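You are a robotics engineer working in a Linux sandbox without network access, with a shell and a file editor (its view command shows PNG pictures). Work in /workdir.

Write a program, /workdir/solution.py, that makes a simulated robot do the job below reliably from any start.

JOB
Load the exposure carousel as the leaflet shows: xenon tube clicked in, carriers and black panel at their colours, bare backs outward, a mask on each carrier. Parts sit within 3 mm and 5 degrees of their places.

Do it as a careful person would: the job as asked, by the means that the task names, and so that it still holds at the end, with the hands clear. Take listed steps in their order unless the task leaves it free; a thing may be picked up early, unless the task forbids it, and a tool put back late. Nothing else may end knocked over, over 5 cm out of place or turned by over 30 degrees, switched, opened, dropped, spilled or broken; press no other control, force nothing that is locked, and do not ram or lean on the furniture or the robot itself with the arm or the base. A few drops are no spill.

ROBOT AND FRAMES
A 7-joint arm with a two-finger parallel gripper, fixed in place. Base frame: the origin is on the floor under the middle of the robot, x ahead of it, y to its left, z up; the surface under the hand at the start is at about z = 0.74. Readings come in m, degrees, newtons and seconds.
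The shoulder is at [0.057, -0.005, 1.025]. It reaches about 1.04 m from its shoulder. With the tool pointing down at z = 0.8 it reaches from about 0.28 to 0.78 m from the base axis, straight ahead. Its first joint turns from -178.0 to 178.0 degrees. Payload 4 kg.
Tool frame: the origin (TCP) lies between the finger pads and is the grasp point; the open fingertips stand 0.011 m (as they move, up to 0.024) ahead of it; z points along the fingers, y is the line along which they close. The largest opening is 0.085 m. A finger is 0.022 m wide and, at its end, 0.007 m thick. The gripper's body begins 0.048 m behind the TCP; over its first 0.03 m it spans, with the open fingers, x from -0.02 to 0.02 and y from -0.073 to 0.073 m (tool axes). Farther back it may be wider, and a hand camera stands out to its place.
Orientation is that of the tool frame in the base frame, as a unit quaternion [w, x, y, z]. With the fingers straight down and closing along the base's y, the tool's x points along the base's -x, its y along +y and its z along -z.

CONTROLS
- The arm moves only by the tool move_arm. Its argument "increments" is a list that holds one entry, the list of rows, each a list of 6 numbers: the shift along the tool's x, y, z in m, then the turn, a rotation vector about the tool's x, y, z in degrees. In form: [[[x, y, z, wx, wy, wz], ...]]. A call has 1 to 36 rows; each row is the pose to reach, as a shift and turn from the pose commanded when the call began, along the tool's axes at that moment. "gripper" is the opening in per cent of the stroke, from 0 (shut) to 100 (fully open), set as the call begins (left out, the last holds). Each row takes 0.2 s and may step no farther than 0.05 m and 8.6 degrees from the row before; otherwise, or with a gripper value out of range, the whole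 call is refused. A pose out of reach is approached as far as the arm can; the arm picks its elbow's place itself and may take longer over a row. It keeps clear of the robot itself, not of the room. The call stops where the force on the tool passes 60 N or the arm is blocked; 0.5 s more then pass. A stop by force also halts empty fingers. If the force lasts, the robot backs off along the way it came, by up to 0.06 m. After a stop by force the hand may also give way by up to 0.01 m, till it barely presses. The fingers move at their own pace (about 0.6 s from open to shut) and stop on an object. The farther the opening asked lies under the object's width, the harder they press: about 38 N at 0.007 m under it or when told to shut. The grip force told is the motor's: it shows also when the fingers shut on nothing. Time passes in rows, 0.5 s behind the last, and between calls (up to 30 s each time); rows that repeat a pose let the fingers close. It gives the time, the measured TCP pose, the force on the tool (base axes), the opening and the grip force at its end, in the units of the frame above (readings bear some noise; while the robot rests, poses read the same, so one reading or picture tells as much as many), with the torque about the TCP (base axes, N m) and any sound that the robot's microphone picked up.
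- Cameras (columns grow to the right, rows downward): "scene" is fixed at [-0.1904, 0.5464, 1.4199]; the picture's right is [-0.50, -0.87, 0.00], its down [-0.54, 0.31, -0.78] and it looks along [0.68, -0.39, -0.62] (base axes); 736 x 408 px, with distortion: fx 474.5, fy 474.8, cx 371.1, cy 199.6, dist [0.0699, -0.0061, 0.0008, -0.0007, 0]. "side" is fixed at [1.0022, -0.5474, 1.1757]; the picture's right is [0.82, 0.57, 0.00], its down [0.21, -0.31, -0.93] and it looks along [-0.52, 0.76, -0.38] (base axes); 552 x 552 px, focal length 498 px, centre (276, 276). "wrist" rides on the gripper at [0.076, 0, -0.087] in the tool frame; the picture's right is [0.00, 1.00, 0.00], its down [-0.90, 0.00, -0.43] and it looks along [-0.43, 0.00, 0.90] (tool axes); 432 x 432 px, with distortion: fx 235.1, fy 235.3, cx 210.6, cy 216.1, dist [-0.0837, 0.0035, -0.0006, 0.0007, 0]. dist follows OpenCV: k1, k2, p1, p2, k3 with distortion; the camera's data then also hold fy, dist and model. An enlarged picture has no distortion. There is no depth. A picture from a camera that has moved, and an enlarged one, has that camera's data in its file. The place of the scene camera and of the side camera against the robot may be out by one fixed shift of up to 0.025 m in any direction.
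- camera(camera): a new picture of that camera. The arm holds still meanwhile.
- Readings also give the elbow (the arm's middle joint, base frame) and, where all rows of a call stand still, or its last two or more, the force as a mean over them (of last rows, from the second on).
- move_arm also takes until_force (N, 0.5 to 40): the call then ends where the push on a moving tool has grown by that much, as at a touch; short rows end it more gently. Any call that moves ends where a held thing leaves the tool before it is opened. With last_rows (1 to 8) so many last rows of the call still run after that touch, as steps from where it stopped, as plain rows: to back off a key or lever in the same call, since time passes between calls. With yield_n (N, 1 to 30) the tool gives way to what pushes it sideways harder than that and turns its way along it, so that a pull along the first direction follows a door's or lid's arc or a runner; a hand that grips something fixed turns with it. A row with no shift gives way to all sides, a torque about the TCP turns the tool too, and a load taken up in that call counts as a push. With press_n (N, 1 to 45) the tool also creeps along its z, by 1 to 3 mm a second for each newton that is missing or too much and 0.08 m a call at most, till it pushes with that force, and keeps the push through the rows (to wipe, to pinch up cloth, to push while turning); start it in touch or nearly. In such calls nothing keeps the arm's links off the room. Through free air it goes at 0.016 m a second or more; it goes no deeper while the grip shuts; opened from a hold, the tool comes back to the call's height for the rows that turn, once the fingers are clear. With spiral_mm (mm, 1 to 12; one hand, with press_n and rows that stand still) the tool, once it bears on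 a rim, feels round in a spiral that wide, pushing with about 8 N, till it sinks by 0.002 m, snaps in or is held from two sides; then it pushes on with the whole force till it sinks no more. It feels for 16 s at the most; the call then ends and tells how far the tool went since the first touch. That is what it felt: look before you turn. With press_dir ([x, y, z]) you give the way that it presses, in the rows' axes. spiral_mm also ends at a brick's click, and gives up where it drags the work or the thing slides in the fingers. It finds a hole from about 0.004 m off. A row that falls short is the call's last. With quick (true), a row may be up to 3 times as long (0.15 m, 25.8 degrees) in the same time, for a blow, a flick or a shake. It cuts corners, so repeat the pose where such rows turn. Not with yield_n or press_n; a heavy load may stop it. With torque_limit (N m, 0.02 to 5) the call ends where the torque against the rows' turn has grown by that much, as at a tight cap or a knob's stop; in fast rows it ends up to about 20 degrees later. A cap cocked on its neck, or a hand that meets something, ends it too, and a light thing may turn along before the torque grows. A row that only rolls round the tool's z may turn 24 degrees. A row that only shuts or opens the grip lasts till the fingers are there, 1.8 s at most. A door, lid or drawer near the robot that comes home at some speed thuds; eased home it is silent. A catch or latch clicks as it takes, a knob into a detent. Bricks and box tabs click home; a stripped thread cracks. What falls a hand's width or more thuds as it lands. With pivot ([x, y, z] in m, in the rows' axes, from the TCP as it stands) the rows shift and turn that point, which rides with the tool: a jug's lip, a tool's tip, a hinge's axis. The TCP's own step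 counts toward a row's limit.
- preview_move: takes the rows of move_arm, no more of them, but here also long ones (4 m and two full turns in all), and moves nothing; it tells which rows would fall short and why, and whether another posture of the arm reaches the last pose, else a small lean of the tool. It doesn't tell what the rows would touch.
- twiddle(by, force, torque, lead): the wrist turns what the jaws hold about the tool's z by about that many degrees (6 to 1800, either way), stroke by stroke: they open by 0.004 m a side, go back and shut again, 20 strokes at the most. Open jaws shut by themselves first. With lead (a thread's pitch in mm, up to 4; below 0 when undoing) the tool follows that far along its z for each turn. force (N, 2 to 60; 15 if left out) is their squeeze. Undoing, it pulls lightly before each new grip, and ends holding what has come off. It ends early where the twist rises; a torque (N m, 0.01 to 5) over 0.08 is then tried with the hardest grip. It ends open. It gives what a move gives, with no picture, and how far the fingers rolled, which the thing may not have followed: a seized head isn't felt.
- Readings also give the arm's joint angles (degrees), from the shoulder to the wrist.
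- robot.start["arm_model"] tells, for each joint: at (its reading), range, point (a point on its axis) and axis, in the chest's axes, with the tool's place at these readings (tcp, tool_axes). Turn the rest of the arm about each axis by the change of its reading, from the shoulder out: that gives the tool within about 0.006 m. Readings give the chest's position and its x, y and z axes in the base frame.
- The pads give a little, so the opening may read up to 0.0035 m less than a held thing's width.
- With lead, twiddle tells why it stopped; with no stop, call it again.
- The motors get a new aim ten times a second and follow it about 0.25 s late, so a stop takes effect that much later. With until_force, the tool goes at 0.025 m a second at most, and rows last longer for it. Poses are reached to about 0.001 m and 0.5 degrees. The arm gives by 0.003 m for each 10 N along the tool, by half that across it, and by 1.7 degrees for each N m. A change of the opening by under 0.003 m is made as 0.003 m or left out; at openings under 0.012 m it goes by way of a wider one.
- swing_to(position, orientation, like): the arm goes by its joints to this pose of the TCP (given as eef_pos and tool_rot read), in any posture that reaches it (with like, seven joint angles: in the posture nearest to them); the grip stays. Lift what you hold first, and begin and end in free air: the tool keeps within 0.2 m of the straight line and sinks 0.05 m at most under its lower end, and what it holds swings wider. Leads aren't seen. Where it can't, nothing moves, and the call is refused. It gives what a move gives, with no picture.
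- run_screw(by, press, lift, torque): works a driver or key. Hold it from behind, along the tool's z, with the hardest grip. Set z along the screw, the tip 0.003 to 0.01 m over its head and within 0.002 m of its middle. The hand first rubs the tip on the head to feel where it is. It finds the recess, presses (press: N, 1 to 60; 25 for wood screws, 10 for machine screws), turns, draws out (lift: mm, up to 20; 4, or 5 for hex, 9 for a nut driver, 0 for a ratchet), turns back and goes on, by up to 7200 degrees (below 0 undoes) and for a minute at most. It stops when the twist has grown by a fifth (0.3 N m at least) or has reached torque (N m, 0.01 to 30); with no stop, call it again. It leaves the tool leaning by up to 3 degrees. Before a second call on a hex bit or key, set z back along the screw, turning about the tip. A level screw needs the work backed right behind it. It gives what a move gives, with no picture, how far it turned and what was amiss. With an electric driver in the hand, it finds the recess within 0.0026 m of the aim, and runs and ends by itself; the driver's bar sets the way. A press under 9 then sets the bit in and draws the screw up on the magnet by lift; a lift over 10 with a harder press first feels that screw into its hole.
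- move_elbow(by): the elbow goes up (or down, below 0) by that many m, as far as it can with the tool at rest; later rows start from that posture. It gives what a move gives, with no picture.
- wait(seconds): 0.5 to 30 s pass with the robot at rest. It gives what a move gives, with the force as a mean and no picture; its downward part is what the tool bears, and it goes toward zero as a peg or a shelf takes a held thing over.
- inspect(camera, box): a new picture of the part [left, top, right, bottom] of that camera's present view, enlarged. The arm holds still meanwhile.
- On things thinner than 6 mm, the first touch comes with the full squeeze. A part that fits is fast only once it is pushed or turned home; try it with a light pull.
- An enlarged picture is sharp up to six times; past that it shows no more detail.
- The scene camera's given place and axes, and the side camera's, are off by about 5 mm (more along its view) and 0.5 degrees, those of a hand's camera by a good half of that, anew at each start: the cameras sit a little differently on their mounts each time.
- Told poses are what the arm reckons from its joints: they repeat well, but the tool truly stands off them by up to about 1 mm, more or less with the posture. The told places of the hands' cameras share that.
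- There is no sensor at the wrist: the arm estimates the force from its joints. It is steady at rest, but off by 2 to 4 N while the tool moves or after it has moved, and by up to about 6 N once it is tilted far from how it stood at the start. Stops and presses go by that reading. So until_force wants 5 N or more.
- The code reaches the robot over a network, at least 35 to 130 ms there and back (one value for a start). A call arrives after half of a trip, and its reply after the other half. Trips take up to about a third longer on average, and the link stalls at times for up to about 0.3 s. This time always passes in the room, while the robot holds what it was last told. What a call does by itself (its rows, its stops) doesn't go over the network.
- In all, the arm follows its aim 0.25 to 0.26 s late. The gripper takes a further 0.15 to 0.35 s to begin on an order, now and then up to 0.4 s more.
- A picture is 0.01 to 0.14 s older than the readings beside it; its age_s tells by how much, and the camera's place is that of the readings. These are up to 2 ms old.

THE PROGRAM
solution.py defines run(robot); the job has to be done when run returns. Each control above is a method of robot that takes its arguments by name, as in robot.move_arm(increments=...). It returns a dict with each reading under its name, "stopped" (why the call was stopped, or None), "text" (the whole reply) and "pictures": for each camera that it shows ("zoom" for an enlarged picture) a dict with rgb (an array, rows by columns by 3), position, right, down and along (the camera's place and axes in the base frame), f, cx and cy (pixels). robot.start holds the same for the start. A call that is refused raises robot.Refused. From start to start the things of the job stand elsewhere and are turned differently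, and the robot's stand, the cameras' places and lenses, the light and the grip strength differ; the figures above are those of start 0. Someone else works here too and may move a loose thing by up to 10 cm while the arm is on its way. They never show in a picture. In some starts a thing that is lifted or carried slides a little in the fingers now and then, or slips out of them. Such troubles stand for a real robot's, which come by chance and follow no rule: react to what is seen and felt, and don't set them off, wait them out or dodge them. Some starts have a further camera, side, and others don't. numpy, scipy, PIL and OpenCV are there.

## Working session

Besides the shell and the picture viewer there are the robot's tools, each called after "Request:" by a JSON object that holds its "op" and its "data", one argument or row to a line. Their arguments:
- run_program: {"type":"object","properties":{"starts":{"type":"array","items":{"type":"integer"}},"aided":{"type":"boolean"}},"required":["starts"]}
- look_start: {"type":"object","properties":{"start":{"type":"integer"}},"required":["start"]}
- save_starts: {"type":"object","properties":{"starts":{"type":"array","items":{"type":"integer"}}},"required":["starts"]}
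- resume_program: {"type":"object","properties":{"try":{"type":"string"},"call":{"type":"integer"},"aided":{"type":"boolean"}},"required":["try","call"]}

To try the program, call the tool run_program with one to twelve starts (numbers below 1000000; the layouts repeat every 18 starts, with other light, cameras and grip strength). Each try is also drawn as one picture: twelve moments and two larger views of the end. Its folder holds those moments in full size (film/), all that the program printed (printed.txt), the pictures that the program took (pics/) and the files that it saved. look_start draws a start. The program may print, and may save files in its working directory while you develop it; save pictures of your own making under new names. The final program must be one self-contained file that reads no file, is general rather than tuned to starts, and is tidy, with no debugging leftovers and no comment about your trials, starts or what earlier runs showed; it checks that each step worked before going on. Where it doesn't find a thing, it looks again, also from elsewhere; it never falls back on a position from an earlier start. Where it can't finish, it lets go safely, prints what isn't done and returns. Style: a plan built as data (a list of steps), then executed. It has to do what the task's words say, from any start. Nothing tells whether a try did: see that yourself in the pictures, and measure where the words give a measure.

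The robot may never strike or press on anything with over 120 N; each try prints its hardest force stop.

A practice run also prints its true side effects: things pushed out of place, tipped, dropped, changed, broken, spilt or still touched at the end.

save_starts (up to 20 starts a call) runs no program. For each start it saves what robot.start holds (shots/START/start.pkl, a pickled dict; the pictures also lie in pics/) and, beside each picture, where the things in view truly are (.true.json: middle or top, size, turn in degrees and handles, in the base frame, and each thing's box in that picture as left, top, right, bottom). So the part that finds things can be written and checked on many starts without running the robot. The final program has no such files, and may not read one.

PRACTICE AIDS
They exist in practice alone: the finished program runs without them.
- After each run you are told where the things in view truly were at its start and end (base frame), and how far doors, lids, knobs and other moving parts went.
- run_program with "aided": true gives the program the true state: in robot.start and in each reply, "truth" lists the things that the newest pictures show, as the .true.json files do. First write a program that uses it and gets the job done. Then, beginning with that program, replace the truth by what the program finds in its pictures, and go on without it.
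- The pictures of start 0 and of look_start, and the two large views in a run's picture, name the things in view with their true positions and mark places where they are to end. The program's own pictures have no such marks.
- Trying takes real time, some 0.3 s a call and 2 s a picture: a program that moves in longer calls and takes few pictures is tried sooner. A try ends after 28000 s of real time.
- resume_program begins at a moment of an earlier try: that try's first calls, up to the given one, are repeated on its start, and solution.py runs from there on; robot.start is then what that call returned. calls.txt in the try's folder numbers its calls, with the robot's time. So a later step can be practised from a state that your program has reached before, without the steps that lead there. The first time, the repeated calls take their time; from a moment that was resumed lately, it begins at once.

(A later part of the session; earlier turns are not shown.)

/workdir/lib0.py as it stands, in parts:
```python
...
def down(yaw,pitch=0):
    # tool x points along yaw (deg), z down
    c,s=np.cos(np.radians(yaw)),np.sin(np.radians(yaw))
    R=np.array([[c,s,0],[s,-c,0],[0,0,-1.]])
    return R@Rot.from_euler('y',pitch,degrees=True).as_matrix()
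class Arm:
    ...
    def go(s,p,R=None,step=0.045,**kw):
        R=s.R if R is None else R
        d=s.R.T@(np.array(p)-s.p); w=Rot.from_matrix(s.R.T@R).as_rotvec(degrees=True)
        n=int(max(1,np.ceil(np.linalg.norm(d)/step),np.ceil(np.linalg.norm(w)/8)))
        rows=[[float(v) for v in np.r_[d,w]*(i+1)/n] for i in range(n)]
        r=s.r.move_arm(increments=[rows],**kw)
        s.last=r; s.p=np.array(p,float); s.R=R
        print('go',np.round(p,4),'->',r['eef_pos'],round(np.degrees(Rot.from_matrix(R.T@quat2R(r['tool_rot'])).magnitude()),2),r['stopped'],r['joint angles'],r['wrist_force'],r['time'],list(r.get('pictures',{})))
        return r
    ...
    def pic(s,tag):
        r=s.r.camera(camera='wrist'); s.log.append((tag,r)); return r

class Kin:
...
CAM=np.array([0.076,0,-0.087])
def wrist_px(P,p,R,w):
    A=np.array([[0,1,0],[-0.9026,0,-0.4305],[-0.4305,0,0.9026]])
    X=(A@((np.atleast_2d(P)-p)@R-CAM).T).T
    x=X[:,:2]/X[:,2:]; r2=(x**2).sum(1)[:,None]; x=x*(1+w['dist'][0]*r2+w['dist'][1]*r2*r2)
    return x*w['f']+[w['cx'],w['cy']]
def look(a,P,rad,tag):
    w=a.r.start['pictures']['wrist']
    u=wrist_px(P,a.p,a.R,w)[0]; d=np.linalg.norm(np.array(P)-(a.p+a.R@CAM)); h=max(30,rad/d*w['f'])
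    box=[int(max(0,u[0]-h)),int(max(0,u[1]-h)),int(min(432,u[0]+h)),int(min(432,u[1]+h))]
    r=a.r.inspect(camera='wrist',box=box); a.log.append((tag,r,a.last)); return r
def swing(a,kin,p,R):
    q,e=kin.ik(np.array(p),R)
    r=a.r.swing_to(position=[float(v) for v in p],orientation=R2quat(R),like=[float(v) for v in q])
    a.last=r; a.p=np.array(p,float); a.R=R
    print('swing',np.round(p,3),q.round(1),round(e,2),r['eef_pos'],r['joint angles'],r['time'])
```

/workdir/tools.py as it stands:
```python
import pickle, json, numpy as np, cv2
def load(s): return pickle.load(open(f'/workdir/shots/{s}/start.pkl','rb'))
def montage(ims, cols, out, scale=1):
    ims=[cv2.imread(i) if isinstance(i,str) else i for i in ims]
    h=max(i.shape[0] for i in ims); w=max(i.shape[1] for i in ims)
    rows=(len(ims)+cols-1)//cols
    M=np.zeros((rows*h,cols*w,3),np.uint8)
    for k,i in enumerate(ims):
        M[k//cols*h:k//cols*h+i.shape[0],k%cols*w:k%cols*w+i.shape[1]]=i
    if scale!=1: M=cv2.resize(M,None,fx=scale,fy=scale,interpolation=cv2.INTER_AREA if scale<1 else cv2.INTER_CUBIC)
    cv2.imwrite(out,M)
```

View /workdir/m1.png

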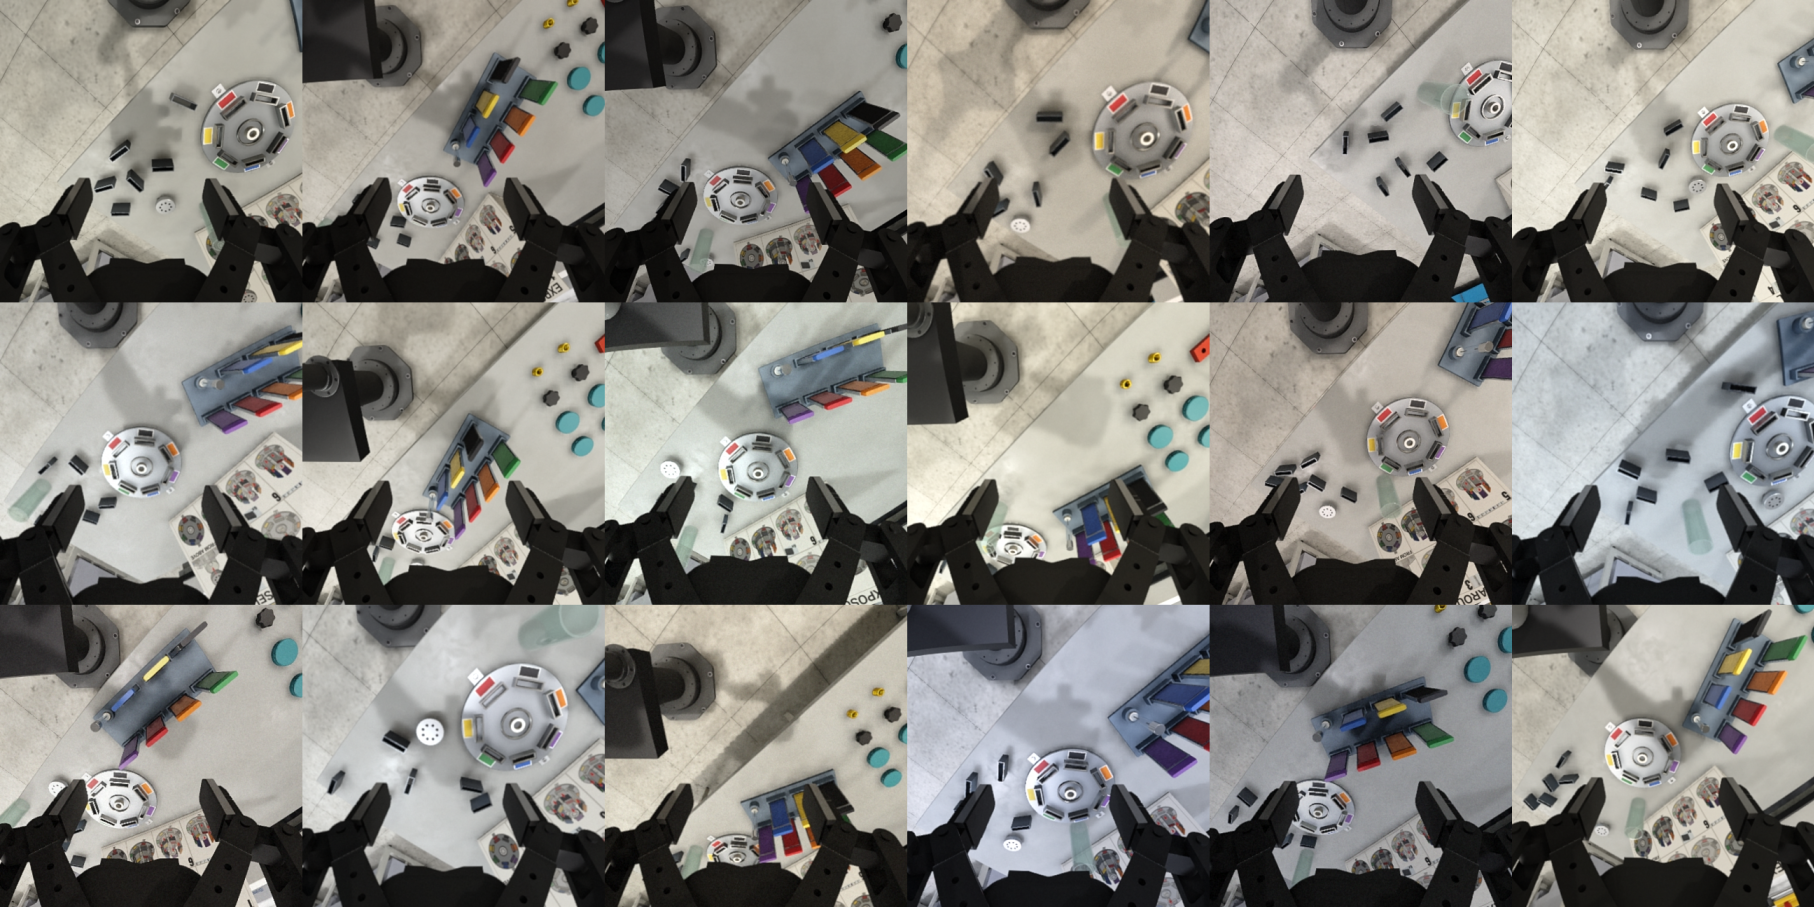

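Request:
{"op": "run_program", "data": {
  "starts": [4],
  "aided": true
}}

```text
start 4: the program ran to its end; ended at 59 s after 72 calls; force stops 0; side effects: none; picture: runs/004_start4/film.png
truly, at the start (base frame, m): red specimen carrier middle [0.349, 0.649, 0.81], turned -38.0 degrees; cover mask middle [0.457, 0.11, 0.759], turned 132.0 degrees; yellow specimen carrier middle [0.248, 0.627, 0.81], turned -38.0 degrees; cover mask middle [0.521, 0.08, 0.759], turned 100.0 degrees; green specimen carrier middle [0.245, 0.731, 0.81], turned -38.0 degrees; cover mask middle [0.537, -0.002, 0.759], turned -4.0 degrees; blue specimen carrier middle [0.299, 0.586, 0.81], turned -38.0 degrees; cover mask middle [0.594, 0.249, 0.759], turned 141.0 degrees; purple specimen carrier middle [0.401, 0.609, 0.81], turned -38.0 degrees; cover mask middle [0.61, 0.155, 0.759], turned 39.0 degrees; orange specimen carrier middle [0.297, 0.69, 0.81], turned -38.0 degrees; cover mask middle [0.677, 0.103, 0.759], turned -147.0 degrees; black panel middle [0.196, 0.668, 0.81], turned -38.0 degrees; filter cylinder middle [0.412, 0.198, 0.802], turned -152.0 degrees; filter cover middle [0.733, 0.257, 0.75], turned 155.0 degrees; xenon tube middle [0.351, 0.546, 0.806], turned -38.0 degrees
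truly, at the end (base frame, m): red specimen carrier middle [0.349, 0.649, 0.81], turned -38.0 degrees; cover mask middle [0.457, 0.11, 0.759], turned 132.0 degrees; yellow specimen carrier middle [0.248, 0.627, 0.81], turned -38.0 degrees; cover mask middle [0.521, 0.08, 0.759], turned 100.0 degrees; green specimen carrier middle [0.245, 0.731, 0.81], turned -38.0 degrees; cover mask middle [0.537, -0.002, 0.759], turned -4.0 degrees; blue specimen carrier middle [0.299, 0.586, 0.81], turned -38.0 degrees; cover mask middle [0.594, 0.249, 0.759], turned 141.0 degrees; purple specimen carrier middle [0.401, 0.609, 0.81], turned -38.0 degrees; cover mask middle [0.61, 0.155, 0.759], turned 39.0 degrees; orange specimen carrier middle [0.297, 0.69, 0.81], turned -38.0 degrees; cover mask middle [0.677, 0.103, 0.759], turned -147.0 degrees; black panel middle [0.196, 0.668, 0.81], turned -38.0 degrees; filter cylinder middle [0.412, 0.198, 0.802], turned -152.0 degrees; filter cover middle [0.733, 0.257, 0.75], turned 155.0 degrees; xenon tube middle [0.351, 0.546, 0.806], turned -38.0 degrees
swing [0.45 0.3  1.08] [ 37.4  25.    0.   68.    0.   87.  -97.4] 0.0 [0.4499, 0.3001, 1.0798] [38.0, 24.9, 0.7, 68.2, -0.1, 86.7, -97.1] 12.3
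go [0.4566 0.421  0.94  ] -> [0.4565, 0.4213, 0.9402] 0.3 None [50.2, 41.5, 7.4, 65.3, -5.1, 73.8, -135.4] [0.1, 0.3, 0.0] 13.8 []
go [0.409  0.3766 0.94  ] -> [0.4092, 0.3768, 0.94] 0.13 None [37.6, 33.9, -16.0, 81.1, 9.7, 66.3, -56.8] [1.0, 0.0, -1.2] 17.3 []
go [0.4534 0.329  0.94  ] -> [0.4537, 0.3293, 0.9396] 0.27 None [18.8, 38.0, -37.1, 80.6, 23.5, 69.3, 29.8] [0.6, 0.1, -0.5] 20.3 []
go [0.501  0.3734 0.94  ] -> [0.5014, 0.3735, 0.9393] 0.23 None [16.9, 52.0, -55.4, 64.3, 40.8, 82.2, 112.8] [0.8, -0.2, -0.9] 23.7 []
go [0.2722 0.6069 0.95  ] -> [0.273, 0.6065, 0.9486] 0.26 None [57.9, 57.2, -43.7, 42.2, 35.6, 89.8, 56.4] [1.6, -1.2, -0.2] 26.0 []
go [0.3199 0.6128 0.95  ] -> [0.3199, 0.6127, 0.9495] 0.12 None [60.0, 59.0, -29.2, 32.1, 24.7, 92.3, -23.0] [0.2, 0.9, -0.8] 29.2 []
go [0.3258 0.5651 0.95  ] -> [0.3252, 0.5646, 0.9501] 0.26 None [58.9, 49.0, -14.9, 50.2, 11.1, 81.8, -108.5] [1.2, 1.2, -0.6] 32.5 []
go [0.2781 0.5592 0.95  ] -> [0.2776, 0.5595, 0.9498] 0.23 None [89.7, 50.0, 51.1, 59.7, -36.8, 84.7, -175.5] [2.4, -0.6, -0.7] 36.2 []
go [0.45 0.3  1.  ] -> [0.4499, 0.3004, 1.0002] 0.05 None [69.4, 34.0, 55.1, 81.0, -27.8, 79.3, -141.9] [1.3, 0.3, -0.3] 39.4 []
go [0.733 0.233 0.92 ] -> [0.7274, 0.2337, 0.9213] 0.7 None [20.0, 72.4, 38.5, 2.1, -38.1, 105.7, -109.2] [0.6, 0.5, -1.4] 42.8 []
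go [0.594 0.325 0.92 ] -> [0.5895, 0.3273, 0.9205] 0.67 None [47.6, 52.0, 40.3, 55.7, -31.1, 81.3, -105.4] [1.4, -0.1, -0.2] 45.7 []
go [0.594 0.225 0.92 ] -> [0.5885, 0.2272, 0.9205] 0.61 None [43.5, 45.8, 41.9, 69.9, -30.0, 74.7, -93.4] [0.5, 0.6, -0.9] 46.9 []
go [0.412 0.174 0.95 ] -> [0.4055, 0.1775, 0.9497] 0.61 None [63.1, 20.6, 48.0, 106.9, -17.7, 59.8, -98.4] [1.2, 0.7, 0.0] 48.5 []
go [0.757 0.257 0.92 ] -> [0.7222, 0.2499, 0.9229] 8.28 None [21.1, 72.3, 29.2, 2.2, -29.1, 105.3, -28.2] [0.8, 0.2, 0.0] 52.1 []
go [0.518 0.249 0.92 ] -> [0.4834, 0.2764, 0.9215] 8.17 None [52.4, 34.6, 31.8, 86.6, -19.6, 63.8, -24.7] [1.0, 0.5, -0.5] 54.9 []
go [0.618 0.249 0.92 ] -> [0.583, 0.2617, 0.9207] 8.15 None [41.5, 45.0, 31.3, 67.0, -22.7, 73.7, -19.6] [-0.5, 0.1, -1.6] 56.1 []
go [0.436 0.198 0.95 ] -> [0.3957, 0.2376, 0.9509] 8.28 None [61.1, 21.2, 35.3, 102.6, -14.1, 60.2, -28.8] [0.9, 0.2, -0.7] 58.5 []
```

```bash
cd /workdir; python3 -c "
from tools import *
L=pickle.load(open('runs/004_start4/log.pkl','rb'))
im=[l[1]['pictures']['zoom']['rgb'][:,:,::-1] for l in L]
print([(i,l[0],round(l[1]['pictures']['zoom']['f'])) for i,l in enumerate(L)])
montage([im[i] for i in [0,1,2,3,9,10,13,14]],4,'m1.png')
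montage([im[i] for i in list(range(22,40))+[46,47,48,49,50,51]],6,'m2.png',0.75)
"
```

```text
[(0, 'car', 444), (1, 'hub', 1288), (2, 'slot', 1328), (3, 'slot', 1414), (4, 'slot', 1396), (5, 'slot', 1332), (6, 'slot', 1221), (7, 'slot', 1174), (8, 'slot', 1199), (9, 'car', 444), (10, 'hub', 1288), (11, 'car', 444), (12, 'hub', 1288), (13, 'slot', 1288), (14, 'slot', 1178), (15, 'slot', 1169), (16, 'slot', 1264), (17, 'slot', 1373), (18, 'slot', 1420), (19, 'slot', 1379), (20, 'car', 444), (21, 'hub', 1288), (22, 'carrier', 714), (23, 'carriertop', 1482), (24, 'carrierfoot', 1688), (25, 'tube', 878), (26, 'tubetop', 1637), (27, 'tubefoot', 1682), (28, 'carrier', 714), (29, 'carriertop', 1482), (30, 'carrierfoot', 1688), (31, 'tube', 796), (32, 'tubetop', 1640), (33, 'tubefoot', 1665), (34, 'carrier', 714), (35, 'carriertop', 1482), (36, 'carrierfoot', 1688), (37, 'tube', 700), (38, 'tubetop', 1671), (39, 'tubefoot', 1651), (40, 'carrier', 714), (41, 'carriertop', 1482), (42, 'carrierfoot', 1688), (43, 'tube', 793), (44, 'tubetop', 1632), (45, 'tubefoot', 1662), (46, 'cover', 1484), (47, 'mask', 1422), (48, 'mask', 1632), (49, 'cyl', 673), (50, 'cover', 1484), (51, 'mask', 1422), (52, 'mask', 1632), (53, 'cyl', 673)]
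```

View /workdir/m1.png

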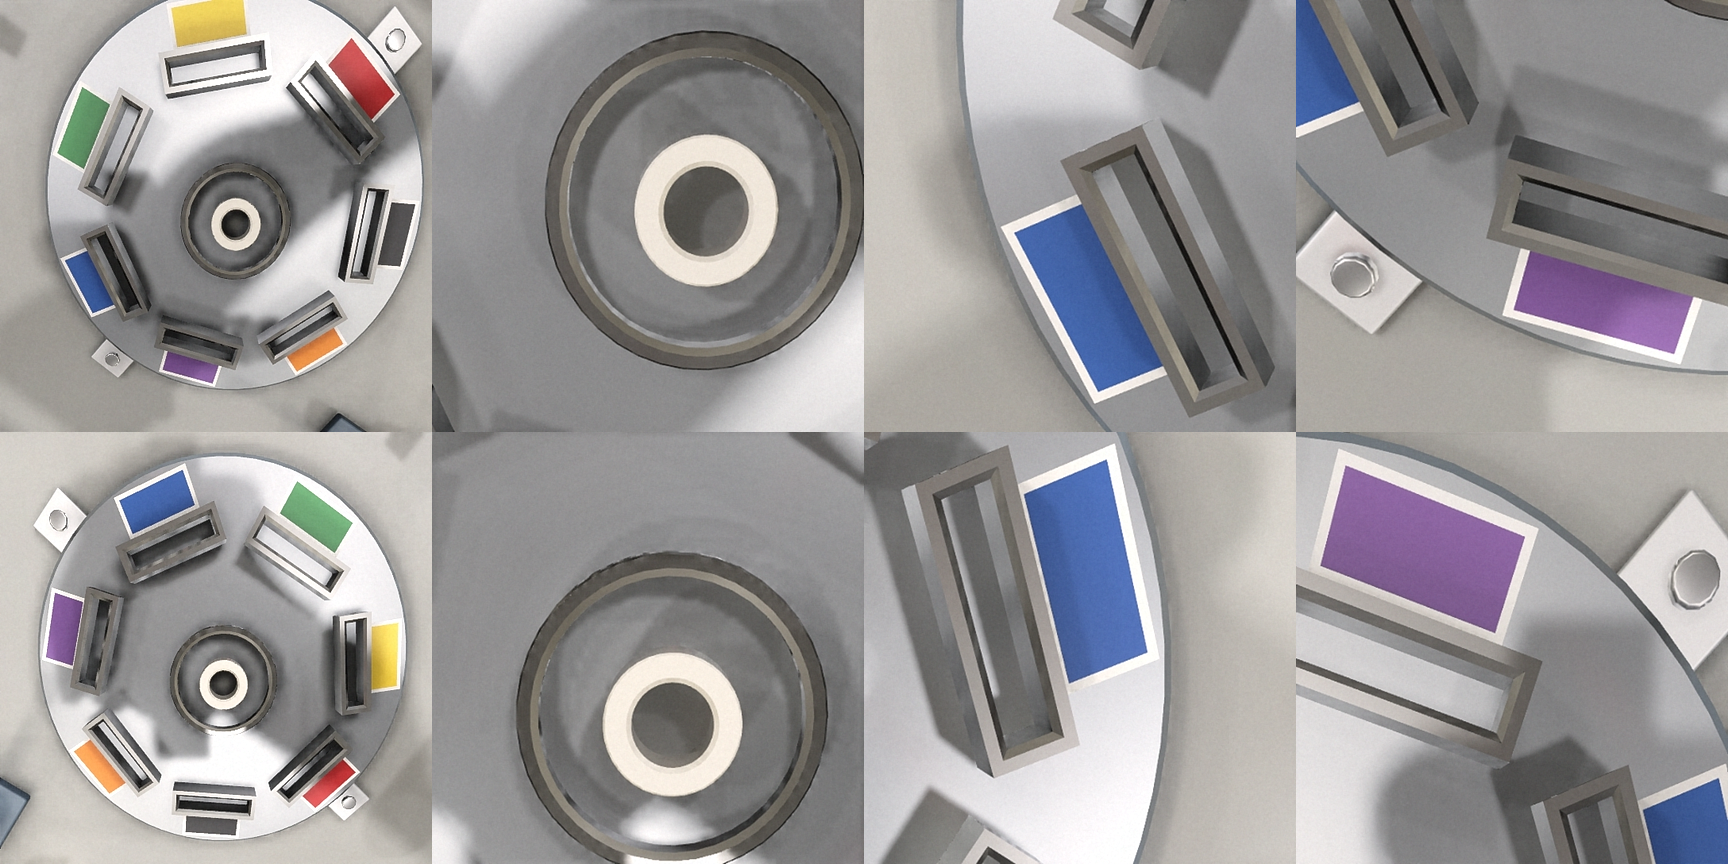

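View /workdir/m2.png

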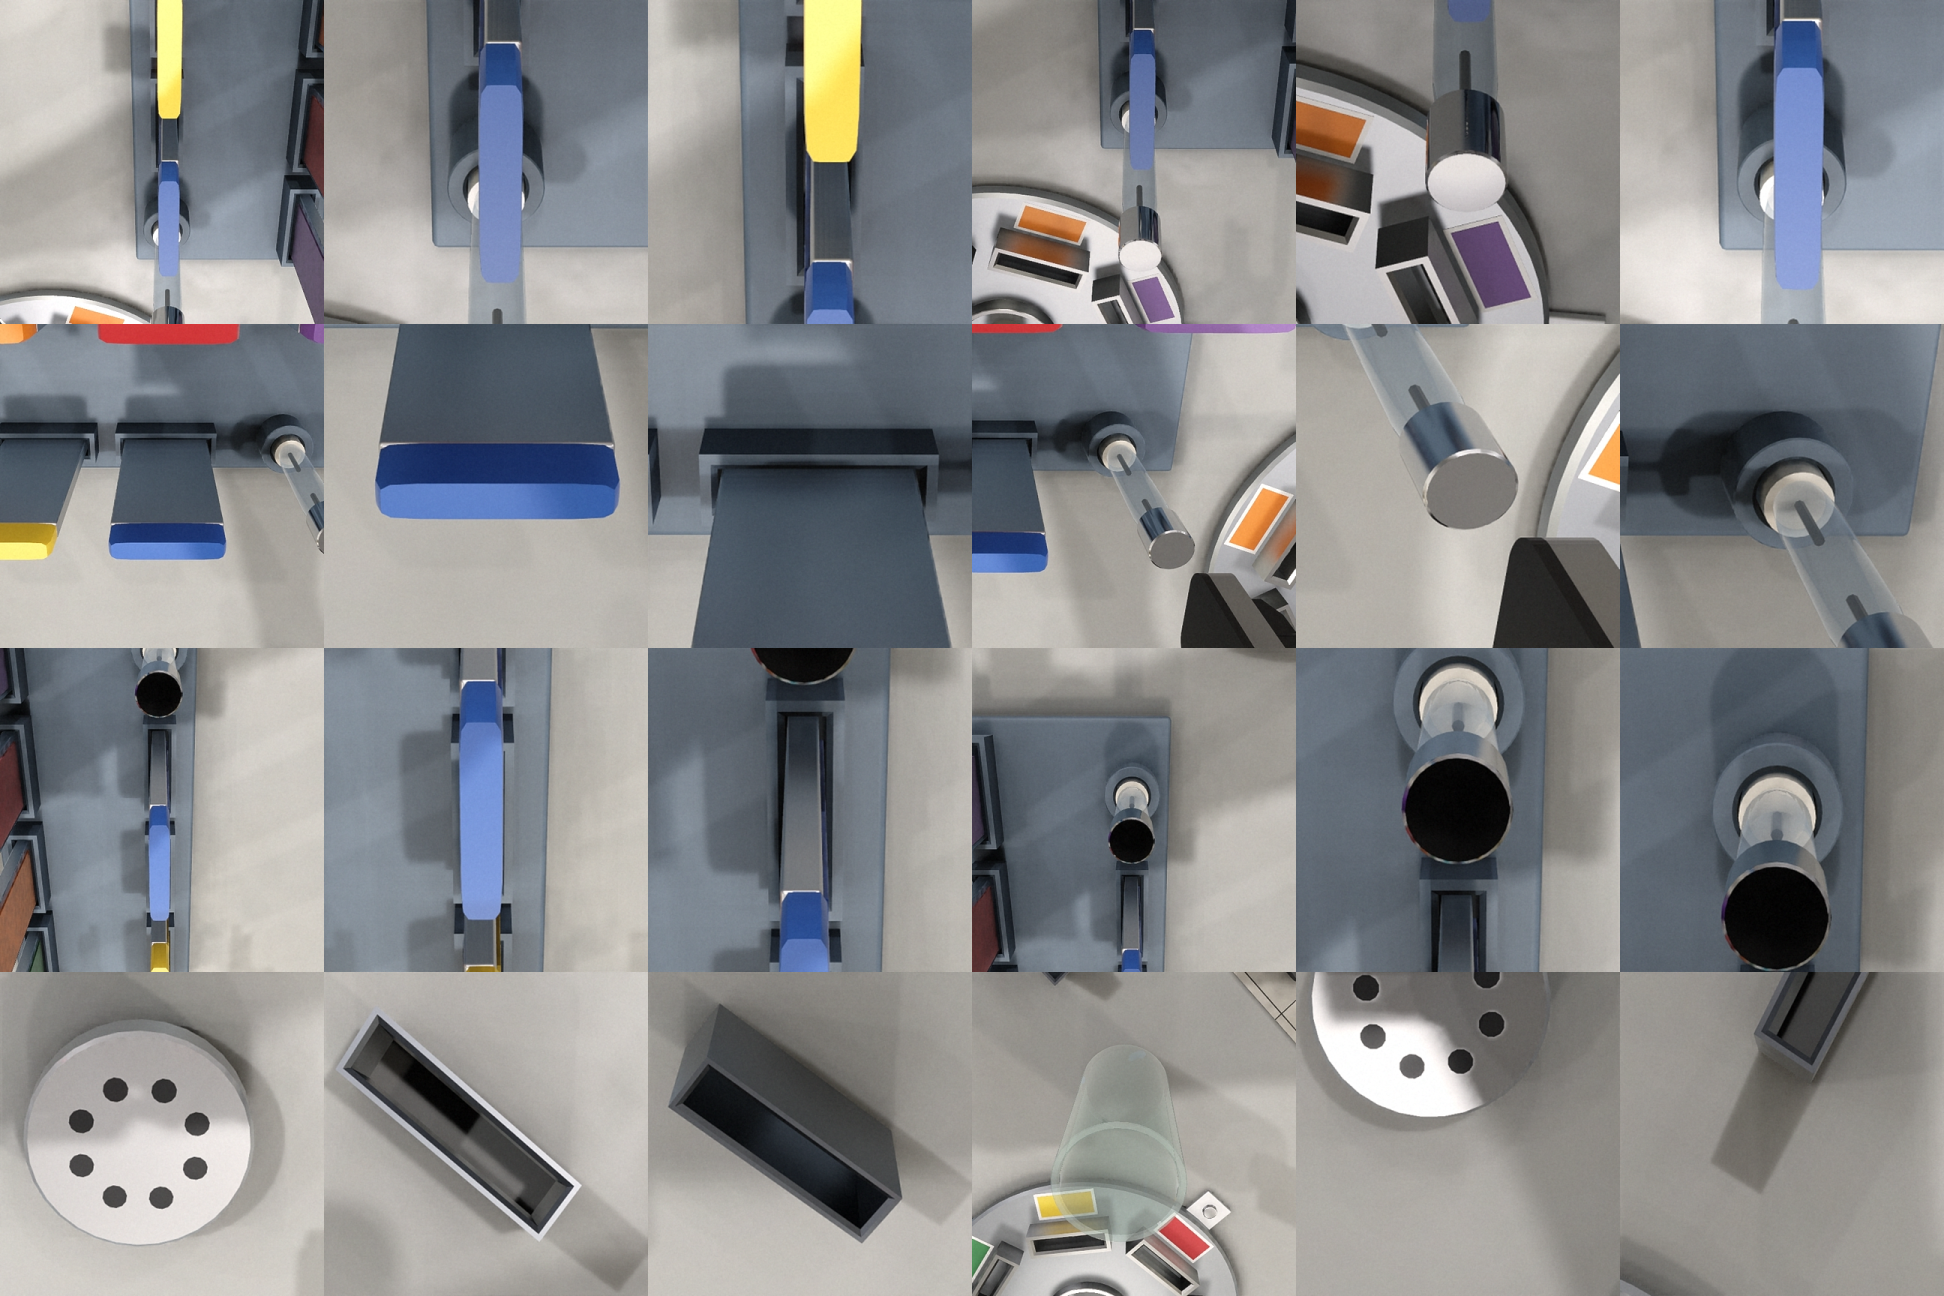

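```bash
cd /workdir; cat > vis0.py <<'E'
import numpy as np, cv2, pickle
from scipy.spatial.transform import Rotation as Rot
from scipy.optimize import least_squares
from scipy.ndimage import map_coordinates
class View:
    def __init__(s,pic):
        s.rgb=pic['rgb']; s.img=cv2.GaussianBlur(s.rgb.astype(np.float32),(0,0),0.8)
        s.A=Rot.from_matrix(np.array([pic['right'],pic['down'],pic['along']]).T).as_matrix(); s.c=np.array(pic['position'],float)
        s.f=pic['f']; s.c0=np.array([pic['cx'],pic['cy']])
    def pose(s,he):
        return s.c+s.A@he[:3], s.A@Rot.from_rotvec(he[3:6]).as_matrix()
    def px(s,P,he):
        c,A=s.pose(he); X=(P-c)@A; return X[...,:2]/X[...,2:]*s.f+s.c0
    def onz(s,u,z,he):
        c,A=s.pose(he); u=np.atleast_2d(u); d=np.c_[(u-s.c0)/s.f,np.ones(len(u))]@A.T; return c+d*((z-c[2])/d[:,2])[:,None]
def seg(a,b,n,m=0.1):
    t=np.linspace(m,1-m,n)[:,None]; a=np.array(a,float);b=np.array(b,float); d=b-a
    return np.c_[a+t*d,np.tile(d/np.linalg.norm(d),(n,1))]
def circ(r,z,n,c=(0,0)):
    t=np.arange(n)*2*np.pi/n; return np.c_[c[0]+r*np.cos(t),c[1]+r*np.sin(t),np.full(n,z),-np.sin(t),np.cos(t),0*t]
def rect(x0,x1,y0,y1,z,nx,ny):
    return np.vstack([seg([x0,y0,z],[x1,y0,z],nx),seg([x1,y0,z],[x1,y1,z],ny),seg([x1,y1,z],[x0,y1,z],nx),seg([x0,y1,z],[x0,y0,z],ny)])
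def Rz(a): c,s=np.cos(a),np.sin(a); return np.array([[c,-s,0],[s,c,0],[0,0,1]])
def place(E,R,t): return np.c_[E[:,:3]@R.T+t,E[:,3:6]@R.T]
def search(v,E,he,rng):
    u=v.px(E[:,:3],he); t=v.px(E[:,:3]+1e-4*E[:,3:6],he)-u; t/=np.linalg.norm(t,axis=1)[:,None]+1e-12; n=np.c_[-t[:,1],t[:,0]]
    s=np.arange(-rng-1,rng+1.01,0.5)
    pts=u[:,None,None]+n[:,None,None]*s[None,:,None,None]+t[:,None,None]*np.array([-1.5,0,1.5])[None,None,:,None]
    prof=np.stack([map_coordinates(v.img[...,k],[pts[...,1],pts[...,0]],order=1,mode='nearest') for k in range(3)],-1).mean(2)
    g=np.linalg.norm(prof[:,2:]-prof[:,:-2],axis=2); s=s[1:-1]
    k=np.argmax(g[:,1:-1]*np.exp(-0.5*(s[1:-1]/rng)**2),1)+1; i=np.arange(len(k))
    a,b,c=g[i,k-1],g[i,k],g[i,k+1]; off=s[k]+0.25*np.clip((a-c)/(a-2*b+c-1e-9),-1,1)
    H,W=v.img.shape[:2]
    ok=(b>4)&(b>=a)&(b>=c)&(u[:,0]>rng)&(u[:,0]<W-rng)&(u[:,1]>rng)&(u[:,1]<H-rng)
    return u+n*off[:,None],n,ok
def draw(v,E,he,sc=2,col=(255,0,255)):
    im=cv2.resize(v.rgb[:,:,::-1].copy(),None,fx=sc,fy=sc,interpolation=cv2.INTER_CUBIC)
    for u in v.px(E[:,:3],he):
        if np.abs(u).max()<5000: cv2.circle(im,(int((u[0]+.5)*sc*16-8),int((u[1]+.5)*sc*16-8)),20,col,-1,cv2.LINE_AA,4)
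    return im
E
cat > m1.py <<'E'
from vis0 import *
from tools import montage
L=pickle.load(open('runs/004_start4/log.pkl','rb'))
V=[View(l[1]['pictures']['zoom']) for l in L]
he=np.zeros(6)
# hand-picked: socket centre in 4 'car' views
for i in (0,9,11,20):
    v=V[i]; hsv=cv2.cvtColor(v.rgb,cv2.COLOR_RGB2HSV)
    n,lab,st,cen=cv2.connectedComponentsWithStats((hsv[...,1]>80).astype(np.uint8)&(hsv[...,2]>70))
    print(i,[(int(np.median(hsv[...,0][lab==k])),v.onz(cen[k],0.75,he)[0,:2].round(4).tolist()) for k in range(1,n) if st[k,4]>200])
print(V[0].onz([236,224],0.765,he),V[9].onz([223,251],0.765,he))
v=V[2]; P=v.onz(np.array([[150,232],[235,391],[1165-864,372],[1081-864,205]]),0.748,he); print(P,np.linalg.norm(np.diff(P,axis=0),axis=1))
v=V[14]; P=v.onz(np.array([[1346-1296,464-432],[1525-1296,538-432],[1494-1296,632-432],[1321-1296,566-432]]),0.748,he); print(P,np.linalg.norm(np.diff(P,axis=0),axis=1))
P=v.onz(np.array([[1541-1296,662-432],[1509-1296,761-432]]),0.765,he); print(P,np.linalg.norm(np.diff(P,axis=0),axis=1))
v=V[13];P=v.onz(np.array([[917-864,473-432],[1008-864,447-432],[1079-864,745-432],[994-864,776-432]]),0.765,he); print(P,np.linalg.norm(np.diff(P,axis=0),axis=1))
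v=V[1];P=v.onz(np.array([[635-432,210],[777-432,210],[664-432,210],[748-432,210],[546-432,200],[568-432,200]]),0.765,he); print(P,np.linalg.norm(np.diff(P,axis=0),axis=1))
E
python3 m1.py
```

```text
0 [(24, [0.4541, 0.276]), (0, [0.3757, 0.3028]), (64, [0.5241, 0.3196]), (110, [0.5337, 0.4022]), (13, [0.3913, 0.4523]), (140, [0.475, 0.4619])]
9 [(110, [0.5341, 0.4033]), (64, [0.5254, 0.321]), (140, [0.4757, 0.4622]), (24, [0.4548, 0.2765]), (14, [0.3923, 0.4539]), (0, [0.3756, 0.3028])]
11 [(139, [0.4741, 0.4628]), (12, [0.3919, 0.4535]), (111, [0.5329, 0.4045]), (64, [0.5246, 0.3213]), (0, [0.3737, 0.3037]), (23, [0.4537, 0.2759])]
20 [(0, [0.3742, 0.3039]), (12, [0.391, 0.4521]), (23, [0.4526, 0.2756]), (139, [0.4736, 0.4623]), (64, [0.5242, 0.3195]), (111, [0.5334, 0.4036])]
[[0.4427145  0.37035213 0.765     ]] [[0.44472884 0.37177301 0.765     ]]
[[0.54747322 0.38895405 0.748     ]
 [0.53534259 0.4227775  0.748     ]
 [0.5206346  0.41914469 0.748     ]
 [0.53297267 0.38413792 0.748     ]] [0.03593297 0.01515    0.03711741]
[[0.46051151 0.4765153  0.748     ]
 [0.49433101 0.464281   0.748     ]
 [0.48885038 0.44955136 0.748     ]
 [0.45530593 0.46117035 0.748     ]] [0.03596438 0.01571622 0.03549973]
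[[0.49566681 0.44196872 0.765     ]
 [0.49026655 0.42620932 0.765     ]] [0.01665898]
[[0.4972165  0.42086551 0.765     ]
 [0.51299082 0.42435958 0.765     ]
 [0.53051646 0.37409222 0.765     ]
 [0.51460407 0.36886947 0.765     ]] [0.01615666 0.05323491 0.01674758]
[[0.45643415 0.36980302 0.765     ]
 [0.42928027 0.37078429 0.765     ]
 [0.45089072 0.37000334 0.765     ]
 [0.43482786 0.37058381 0.765     ]
 [0.4733128  0.36739054 0.765     ]
 [0.46912309 0.36754182 0.765     ]] [0.0271716  0.02162455 0.01607334 0.0386172  0.00419244]
```

```bash
cd /workdir; cat > m2.py <<'E'
from vis0 import *
from tools import montage
L=pickle.load(open('runs/004_start4/log.pkl','rb'))
V=[View(l[1]['pictures']['zoom']) for l in L[:22]]
names='x y z yaw lr1 lw lz2 sr sl sw sz sli swi hr hz hri rr rz'.split()
x0=np.array([0.4435,0.371,0.748,np.radians(-135.5),0.1055,0.018,0,0.075,0.0265,0.0082,0.017,0.024,0.0058,0.0136,0.018,0.008,0.0305,0.008])
def model(x,view):
    d=dict(zip(names,x)); out=[]; w=[]
    for j in range(7):
        lab=np.vstack([seg([d['lr1'],-d['lw'],0],[d['lr1'],d['lw'],0],8),seg([d['lr1'],d['lw'],0],[d['lr1']-0.012,d['lw'],0],4),seg([d['lr1'],-d['lw'],0],[d['lr1']-0.012,-d['lw'],0],4)])
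        sl=rect(d['sr']-d['sw'],d['sr']+d['sw'],-d['sl'],d['sl'],d['sz'],3,8)
        out.append(place(np.vstack([lab,sl]),Rz(j*2*np.pi/7),0))
    out+= [circ(d['hr'],d['hz'],24),circ(d['hri'],d['hz']-0.001,24)]
    return place(np.vstack(out),Rz(d['yaw']),x[:3])
p=np.r_[x0,np.zeros(6)]
for it,rng in enumerate([0.003,0.002,0.0015,0.001,0.0008,0.0006]):
    M=[search(v,model(p[:-6],v),p[-6:],max(2,int(rng*v.f/0.27))) for v in V]
    def f(p):
        E=model(p[:-6],None)
        return np.concatenate([(((v.px(E[:,:3],p[-6:])-m[0])*m[1]).sum(1)*270/v.f)[m[2]] for v,m in zip(V,M)]+[(p[:-6]-x0)*10,p[-6:]*10])
    r=least_squares(f,p,loss='cauchy',f_scale=0.2,x_scale=0.001); p=r.x
    print(np.median(np.abs(r.fun)),len(r.fun))
print({k:round(float(v)*1000,2) for k,v in zip(names,p)},p[-6:-3]*1000,np.degrees(p[-3:]))
np.save('he4.npy',p)
montage([draw(V[i],model(p[:-6],None),p[-6:],1.5) for i in (0,2,13,14,10,20)],3,'m1.png')
E
python3 m2.py
```

```text
0.1288608385681883 1747
0.08397535493676994 1892
0.0772897843713935 1849
0.07875391176231249 1859
0.07605179721288181 1803
0.07508901507180954 1758
{'x': 441.96, 'y': 370.57, 'z': 755.33, 'yaw': -2300.35, 'lr1': 114.31, 'lw': 19.57, 'lz2': 0.0, 'sr': 82.64, 'sl': 29.49, 'sw': 9.42, 'sz': 17.41, 'sli': 24.0, 'swi': 5.8, 'hr': 15.05, 'hz': 14.97, 'hri': 9.05, 'rr': 30.5, 'rz': 8.0} [ -2.93596221  12.29605119 -31.38486302] [ 0.01645858  1.58029609 -2.75146492]
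```

View /workdir/m1.png

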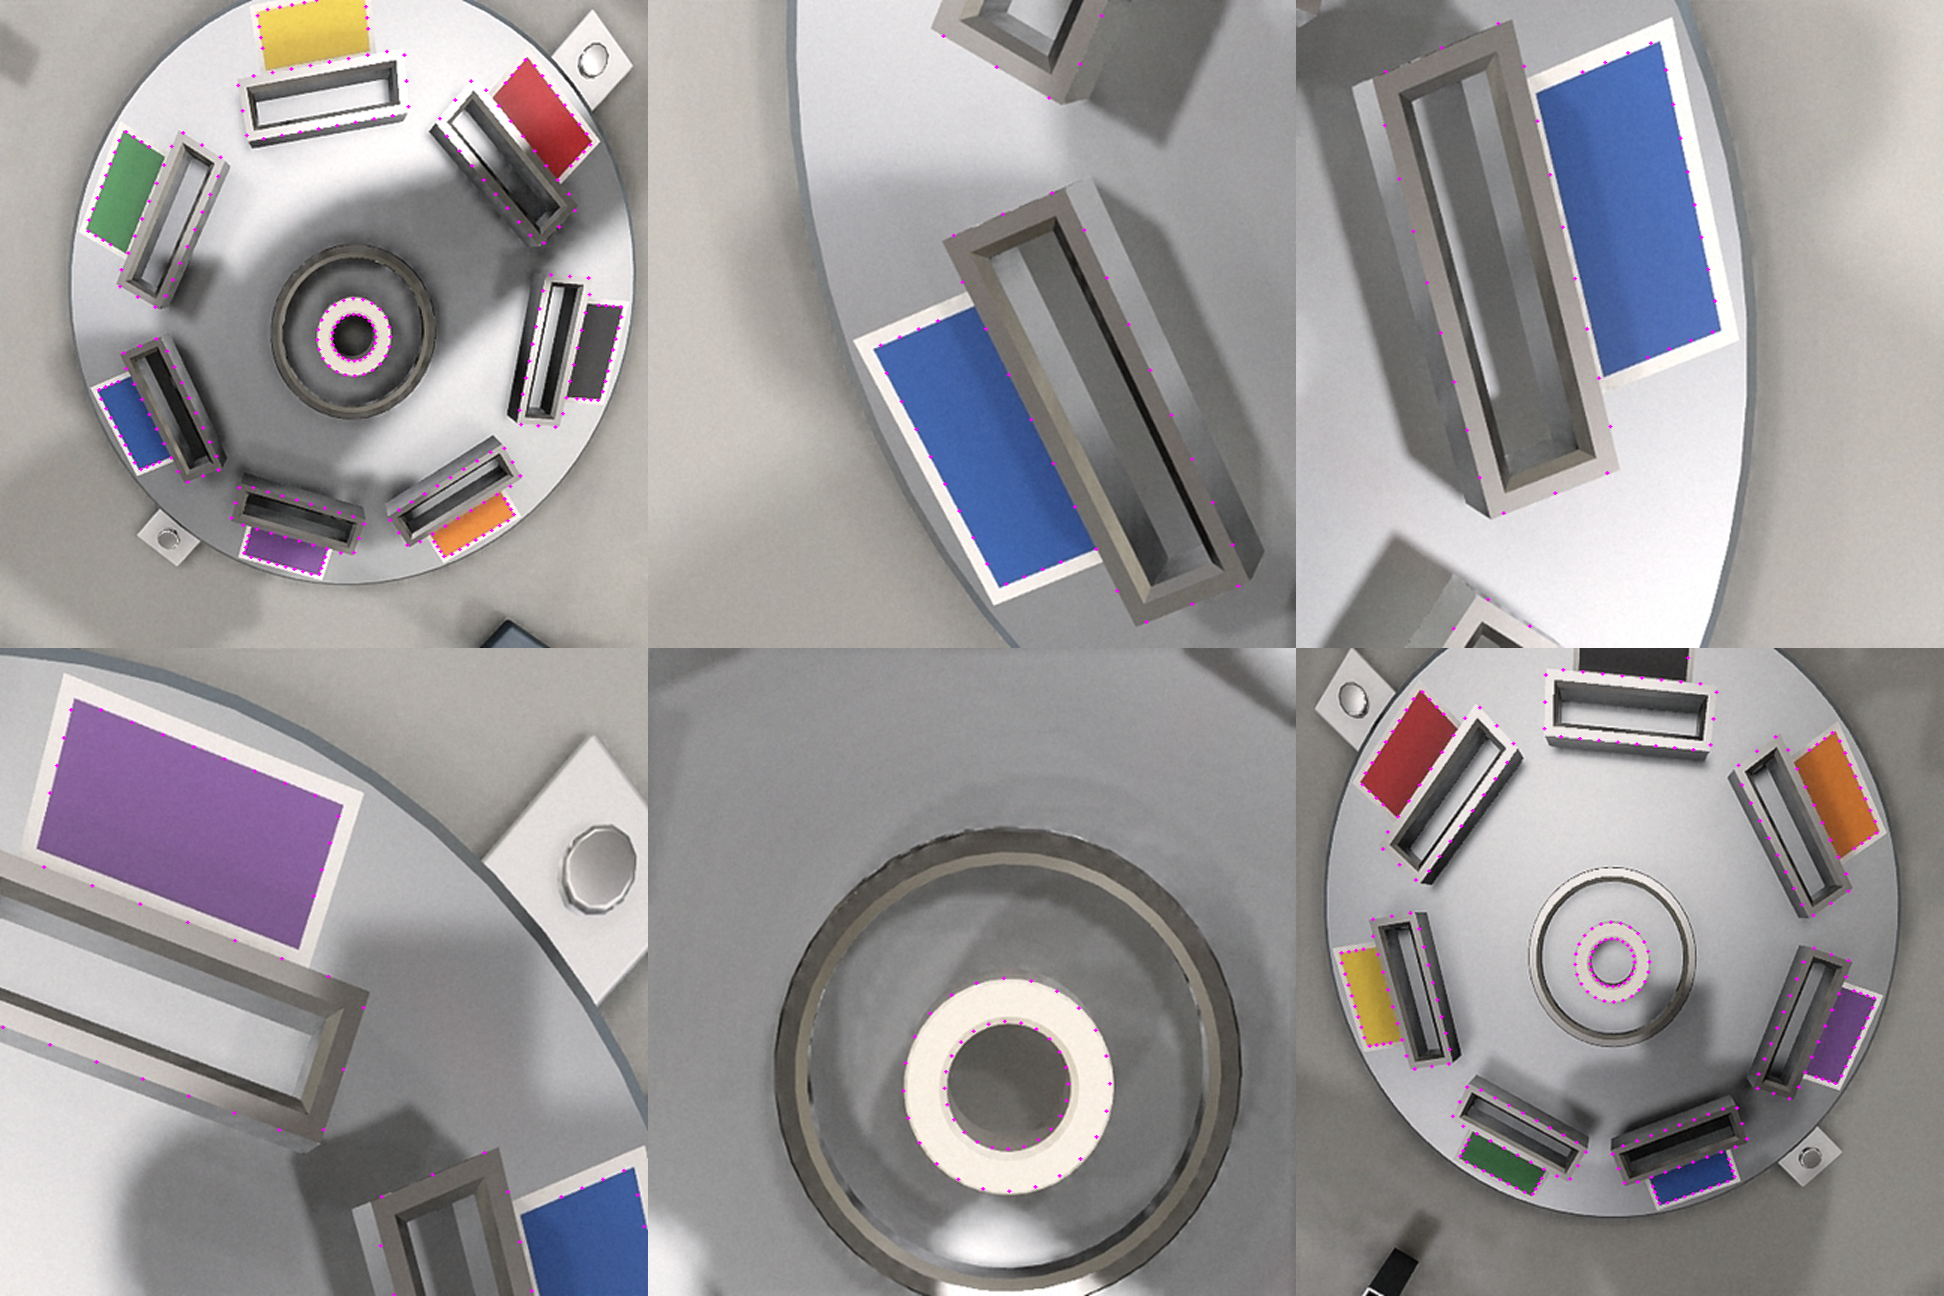

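```bash
cd /workdir; sed -i 's/s.last=r; s.p=np.array(p,float); s.R=R$/s.last=r; s.p=np.array(p,float); s.R=R\n        if r["stopped"] or "out of reach" in r["text"]: s.p=np.array(r["eef_pos"]); s.R=quat2R(r["tool_rot"])/' lib0.py; sed -i "s/X=(A@((np.atleast_2d(P)-p)@R-CAM).T).T/X=((np.atleast_2d(P)-p)@R-CAM)@A.T/" lib0.py
cat lib0.py > solution.py; cat >> solution.py <<'E'
def fixed_zoom(a,cam,P,rad,tag):
    w=a.r.start['pictures'][cam]; X=np.array([w['right'],w['down'],w['along']])@(np.array(P)-w['position']); u=X[:2]/X[2]*w['f']+[w['cx'],w['cy']]; h=rad/X[2]*w['f']
    H,W=w['rgb'].shape[:2]
    r=a.r.inspect(camera=cam,box=[int(max(0,u[0]-h)),int(max(0,u[1]-h)),int(min(W,u[0]+h)),int(min(H,u[1]+h))]); a.log.append((tag,r,a.last))
def run(robot):
    a=Arm(robot); kin=Kin(robot.start)
    C=np.array([0.4435,0.371,0.75])
    def view(P,yaw,z,back=0.0,side=0,pitch=0):
        R=down(yaw,pitch); c=np.array([P[0],P[1],z])+down(yaw)@[back,side,0]; return c-R@CAM,R
    swing(a,kin,[0.45,0.3,1.08],down(-60))
    az=43
    for yaw in (az-120,az,az+120):
        for z,b,s,pt in [(1.0,0.03,0,0),(1.15,0.06,0,0),(1.02,0.1,0.07,0),(1.02,0.1,-0.07,0),(1.02,-0.05,0,20)]:
            a.go(*view(C,yaw,z,b,s,pt)); r=robot.wait(seconds=0.5); print('   ',r['eef_pos'],r['tool_rot'],a.last['tool_rot'])
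            look(a,C,0.13,'car'); look(a,C,0.04,'hub')
            if z==1.0:
              for j in range(7):
                t=np.radians(j*360/7-131.8); look(a,C+0.085*np.array([np.cos(t),np.sin(t),0]),0.04,'slot')
    a.go([0.40,0.33,1.0],down(az+40))
    for d in (0.0003,0.0003,0.0003,-0.0003,-0.0003,-0.0003):
        a.go(a.p+[d,d,d])
    for cam in ('scene','side'):
        w=robot.start['pictures'][cam]; d=w['position']-np.array([0.44,0.3,0]); y=np.degrees(np.arctan2(d[1],d[0])); print(cam,w['position'])
        if cam=='side': continue
        a.go([0.44,0.3,0.92],down((y)%360-180))
        for g in (100,60,25,0):
            a.go(a.p,gripper=g); r=robot.wait(seconds=1); print(g,r['grip_width'],r['gripper_force']); fixed_zoom(a,cam,a.p+[0,0,0.06],0.11,'grip'); a.pic('fingers')
        a.go([0.44,0.3,0.92],down((y)%360-90)); fixed_zoom(a,cam,a.p+[0,0,0.06],0.11,'grip')
    pickle.dump(a.log,open('log.pkl','wb'))
E
```

```text
(no output)
```

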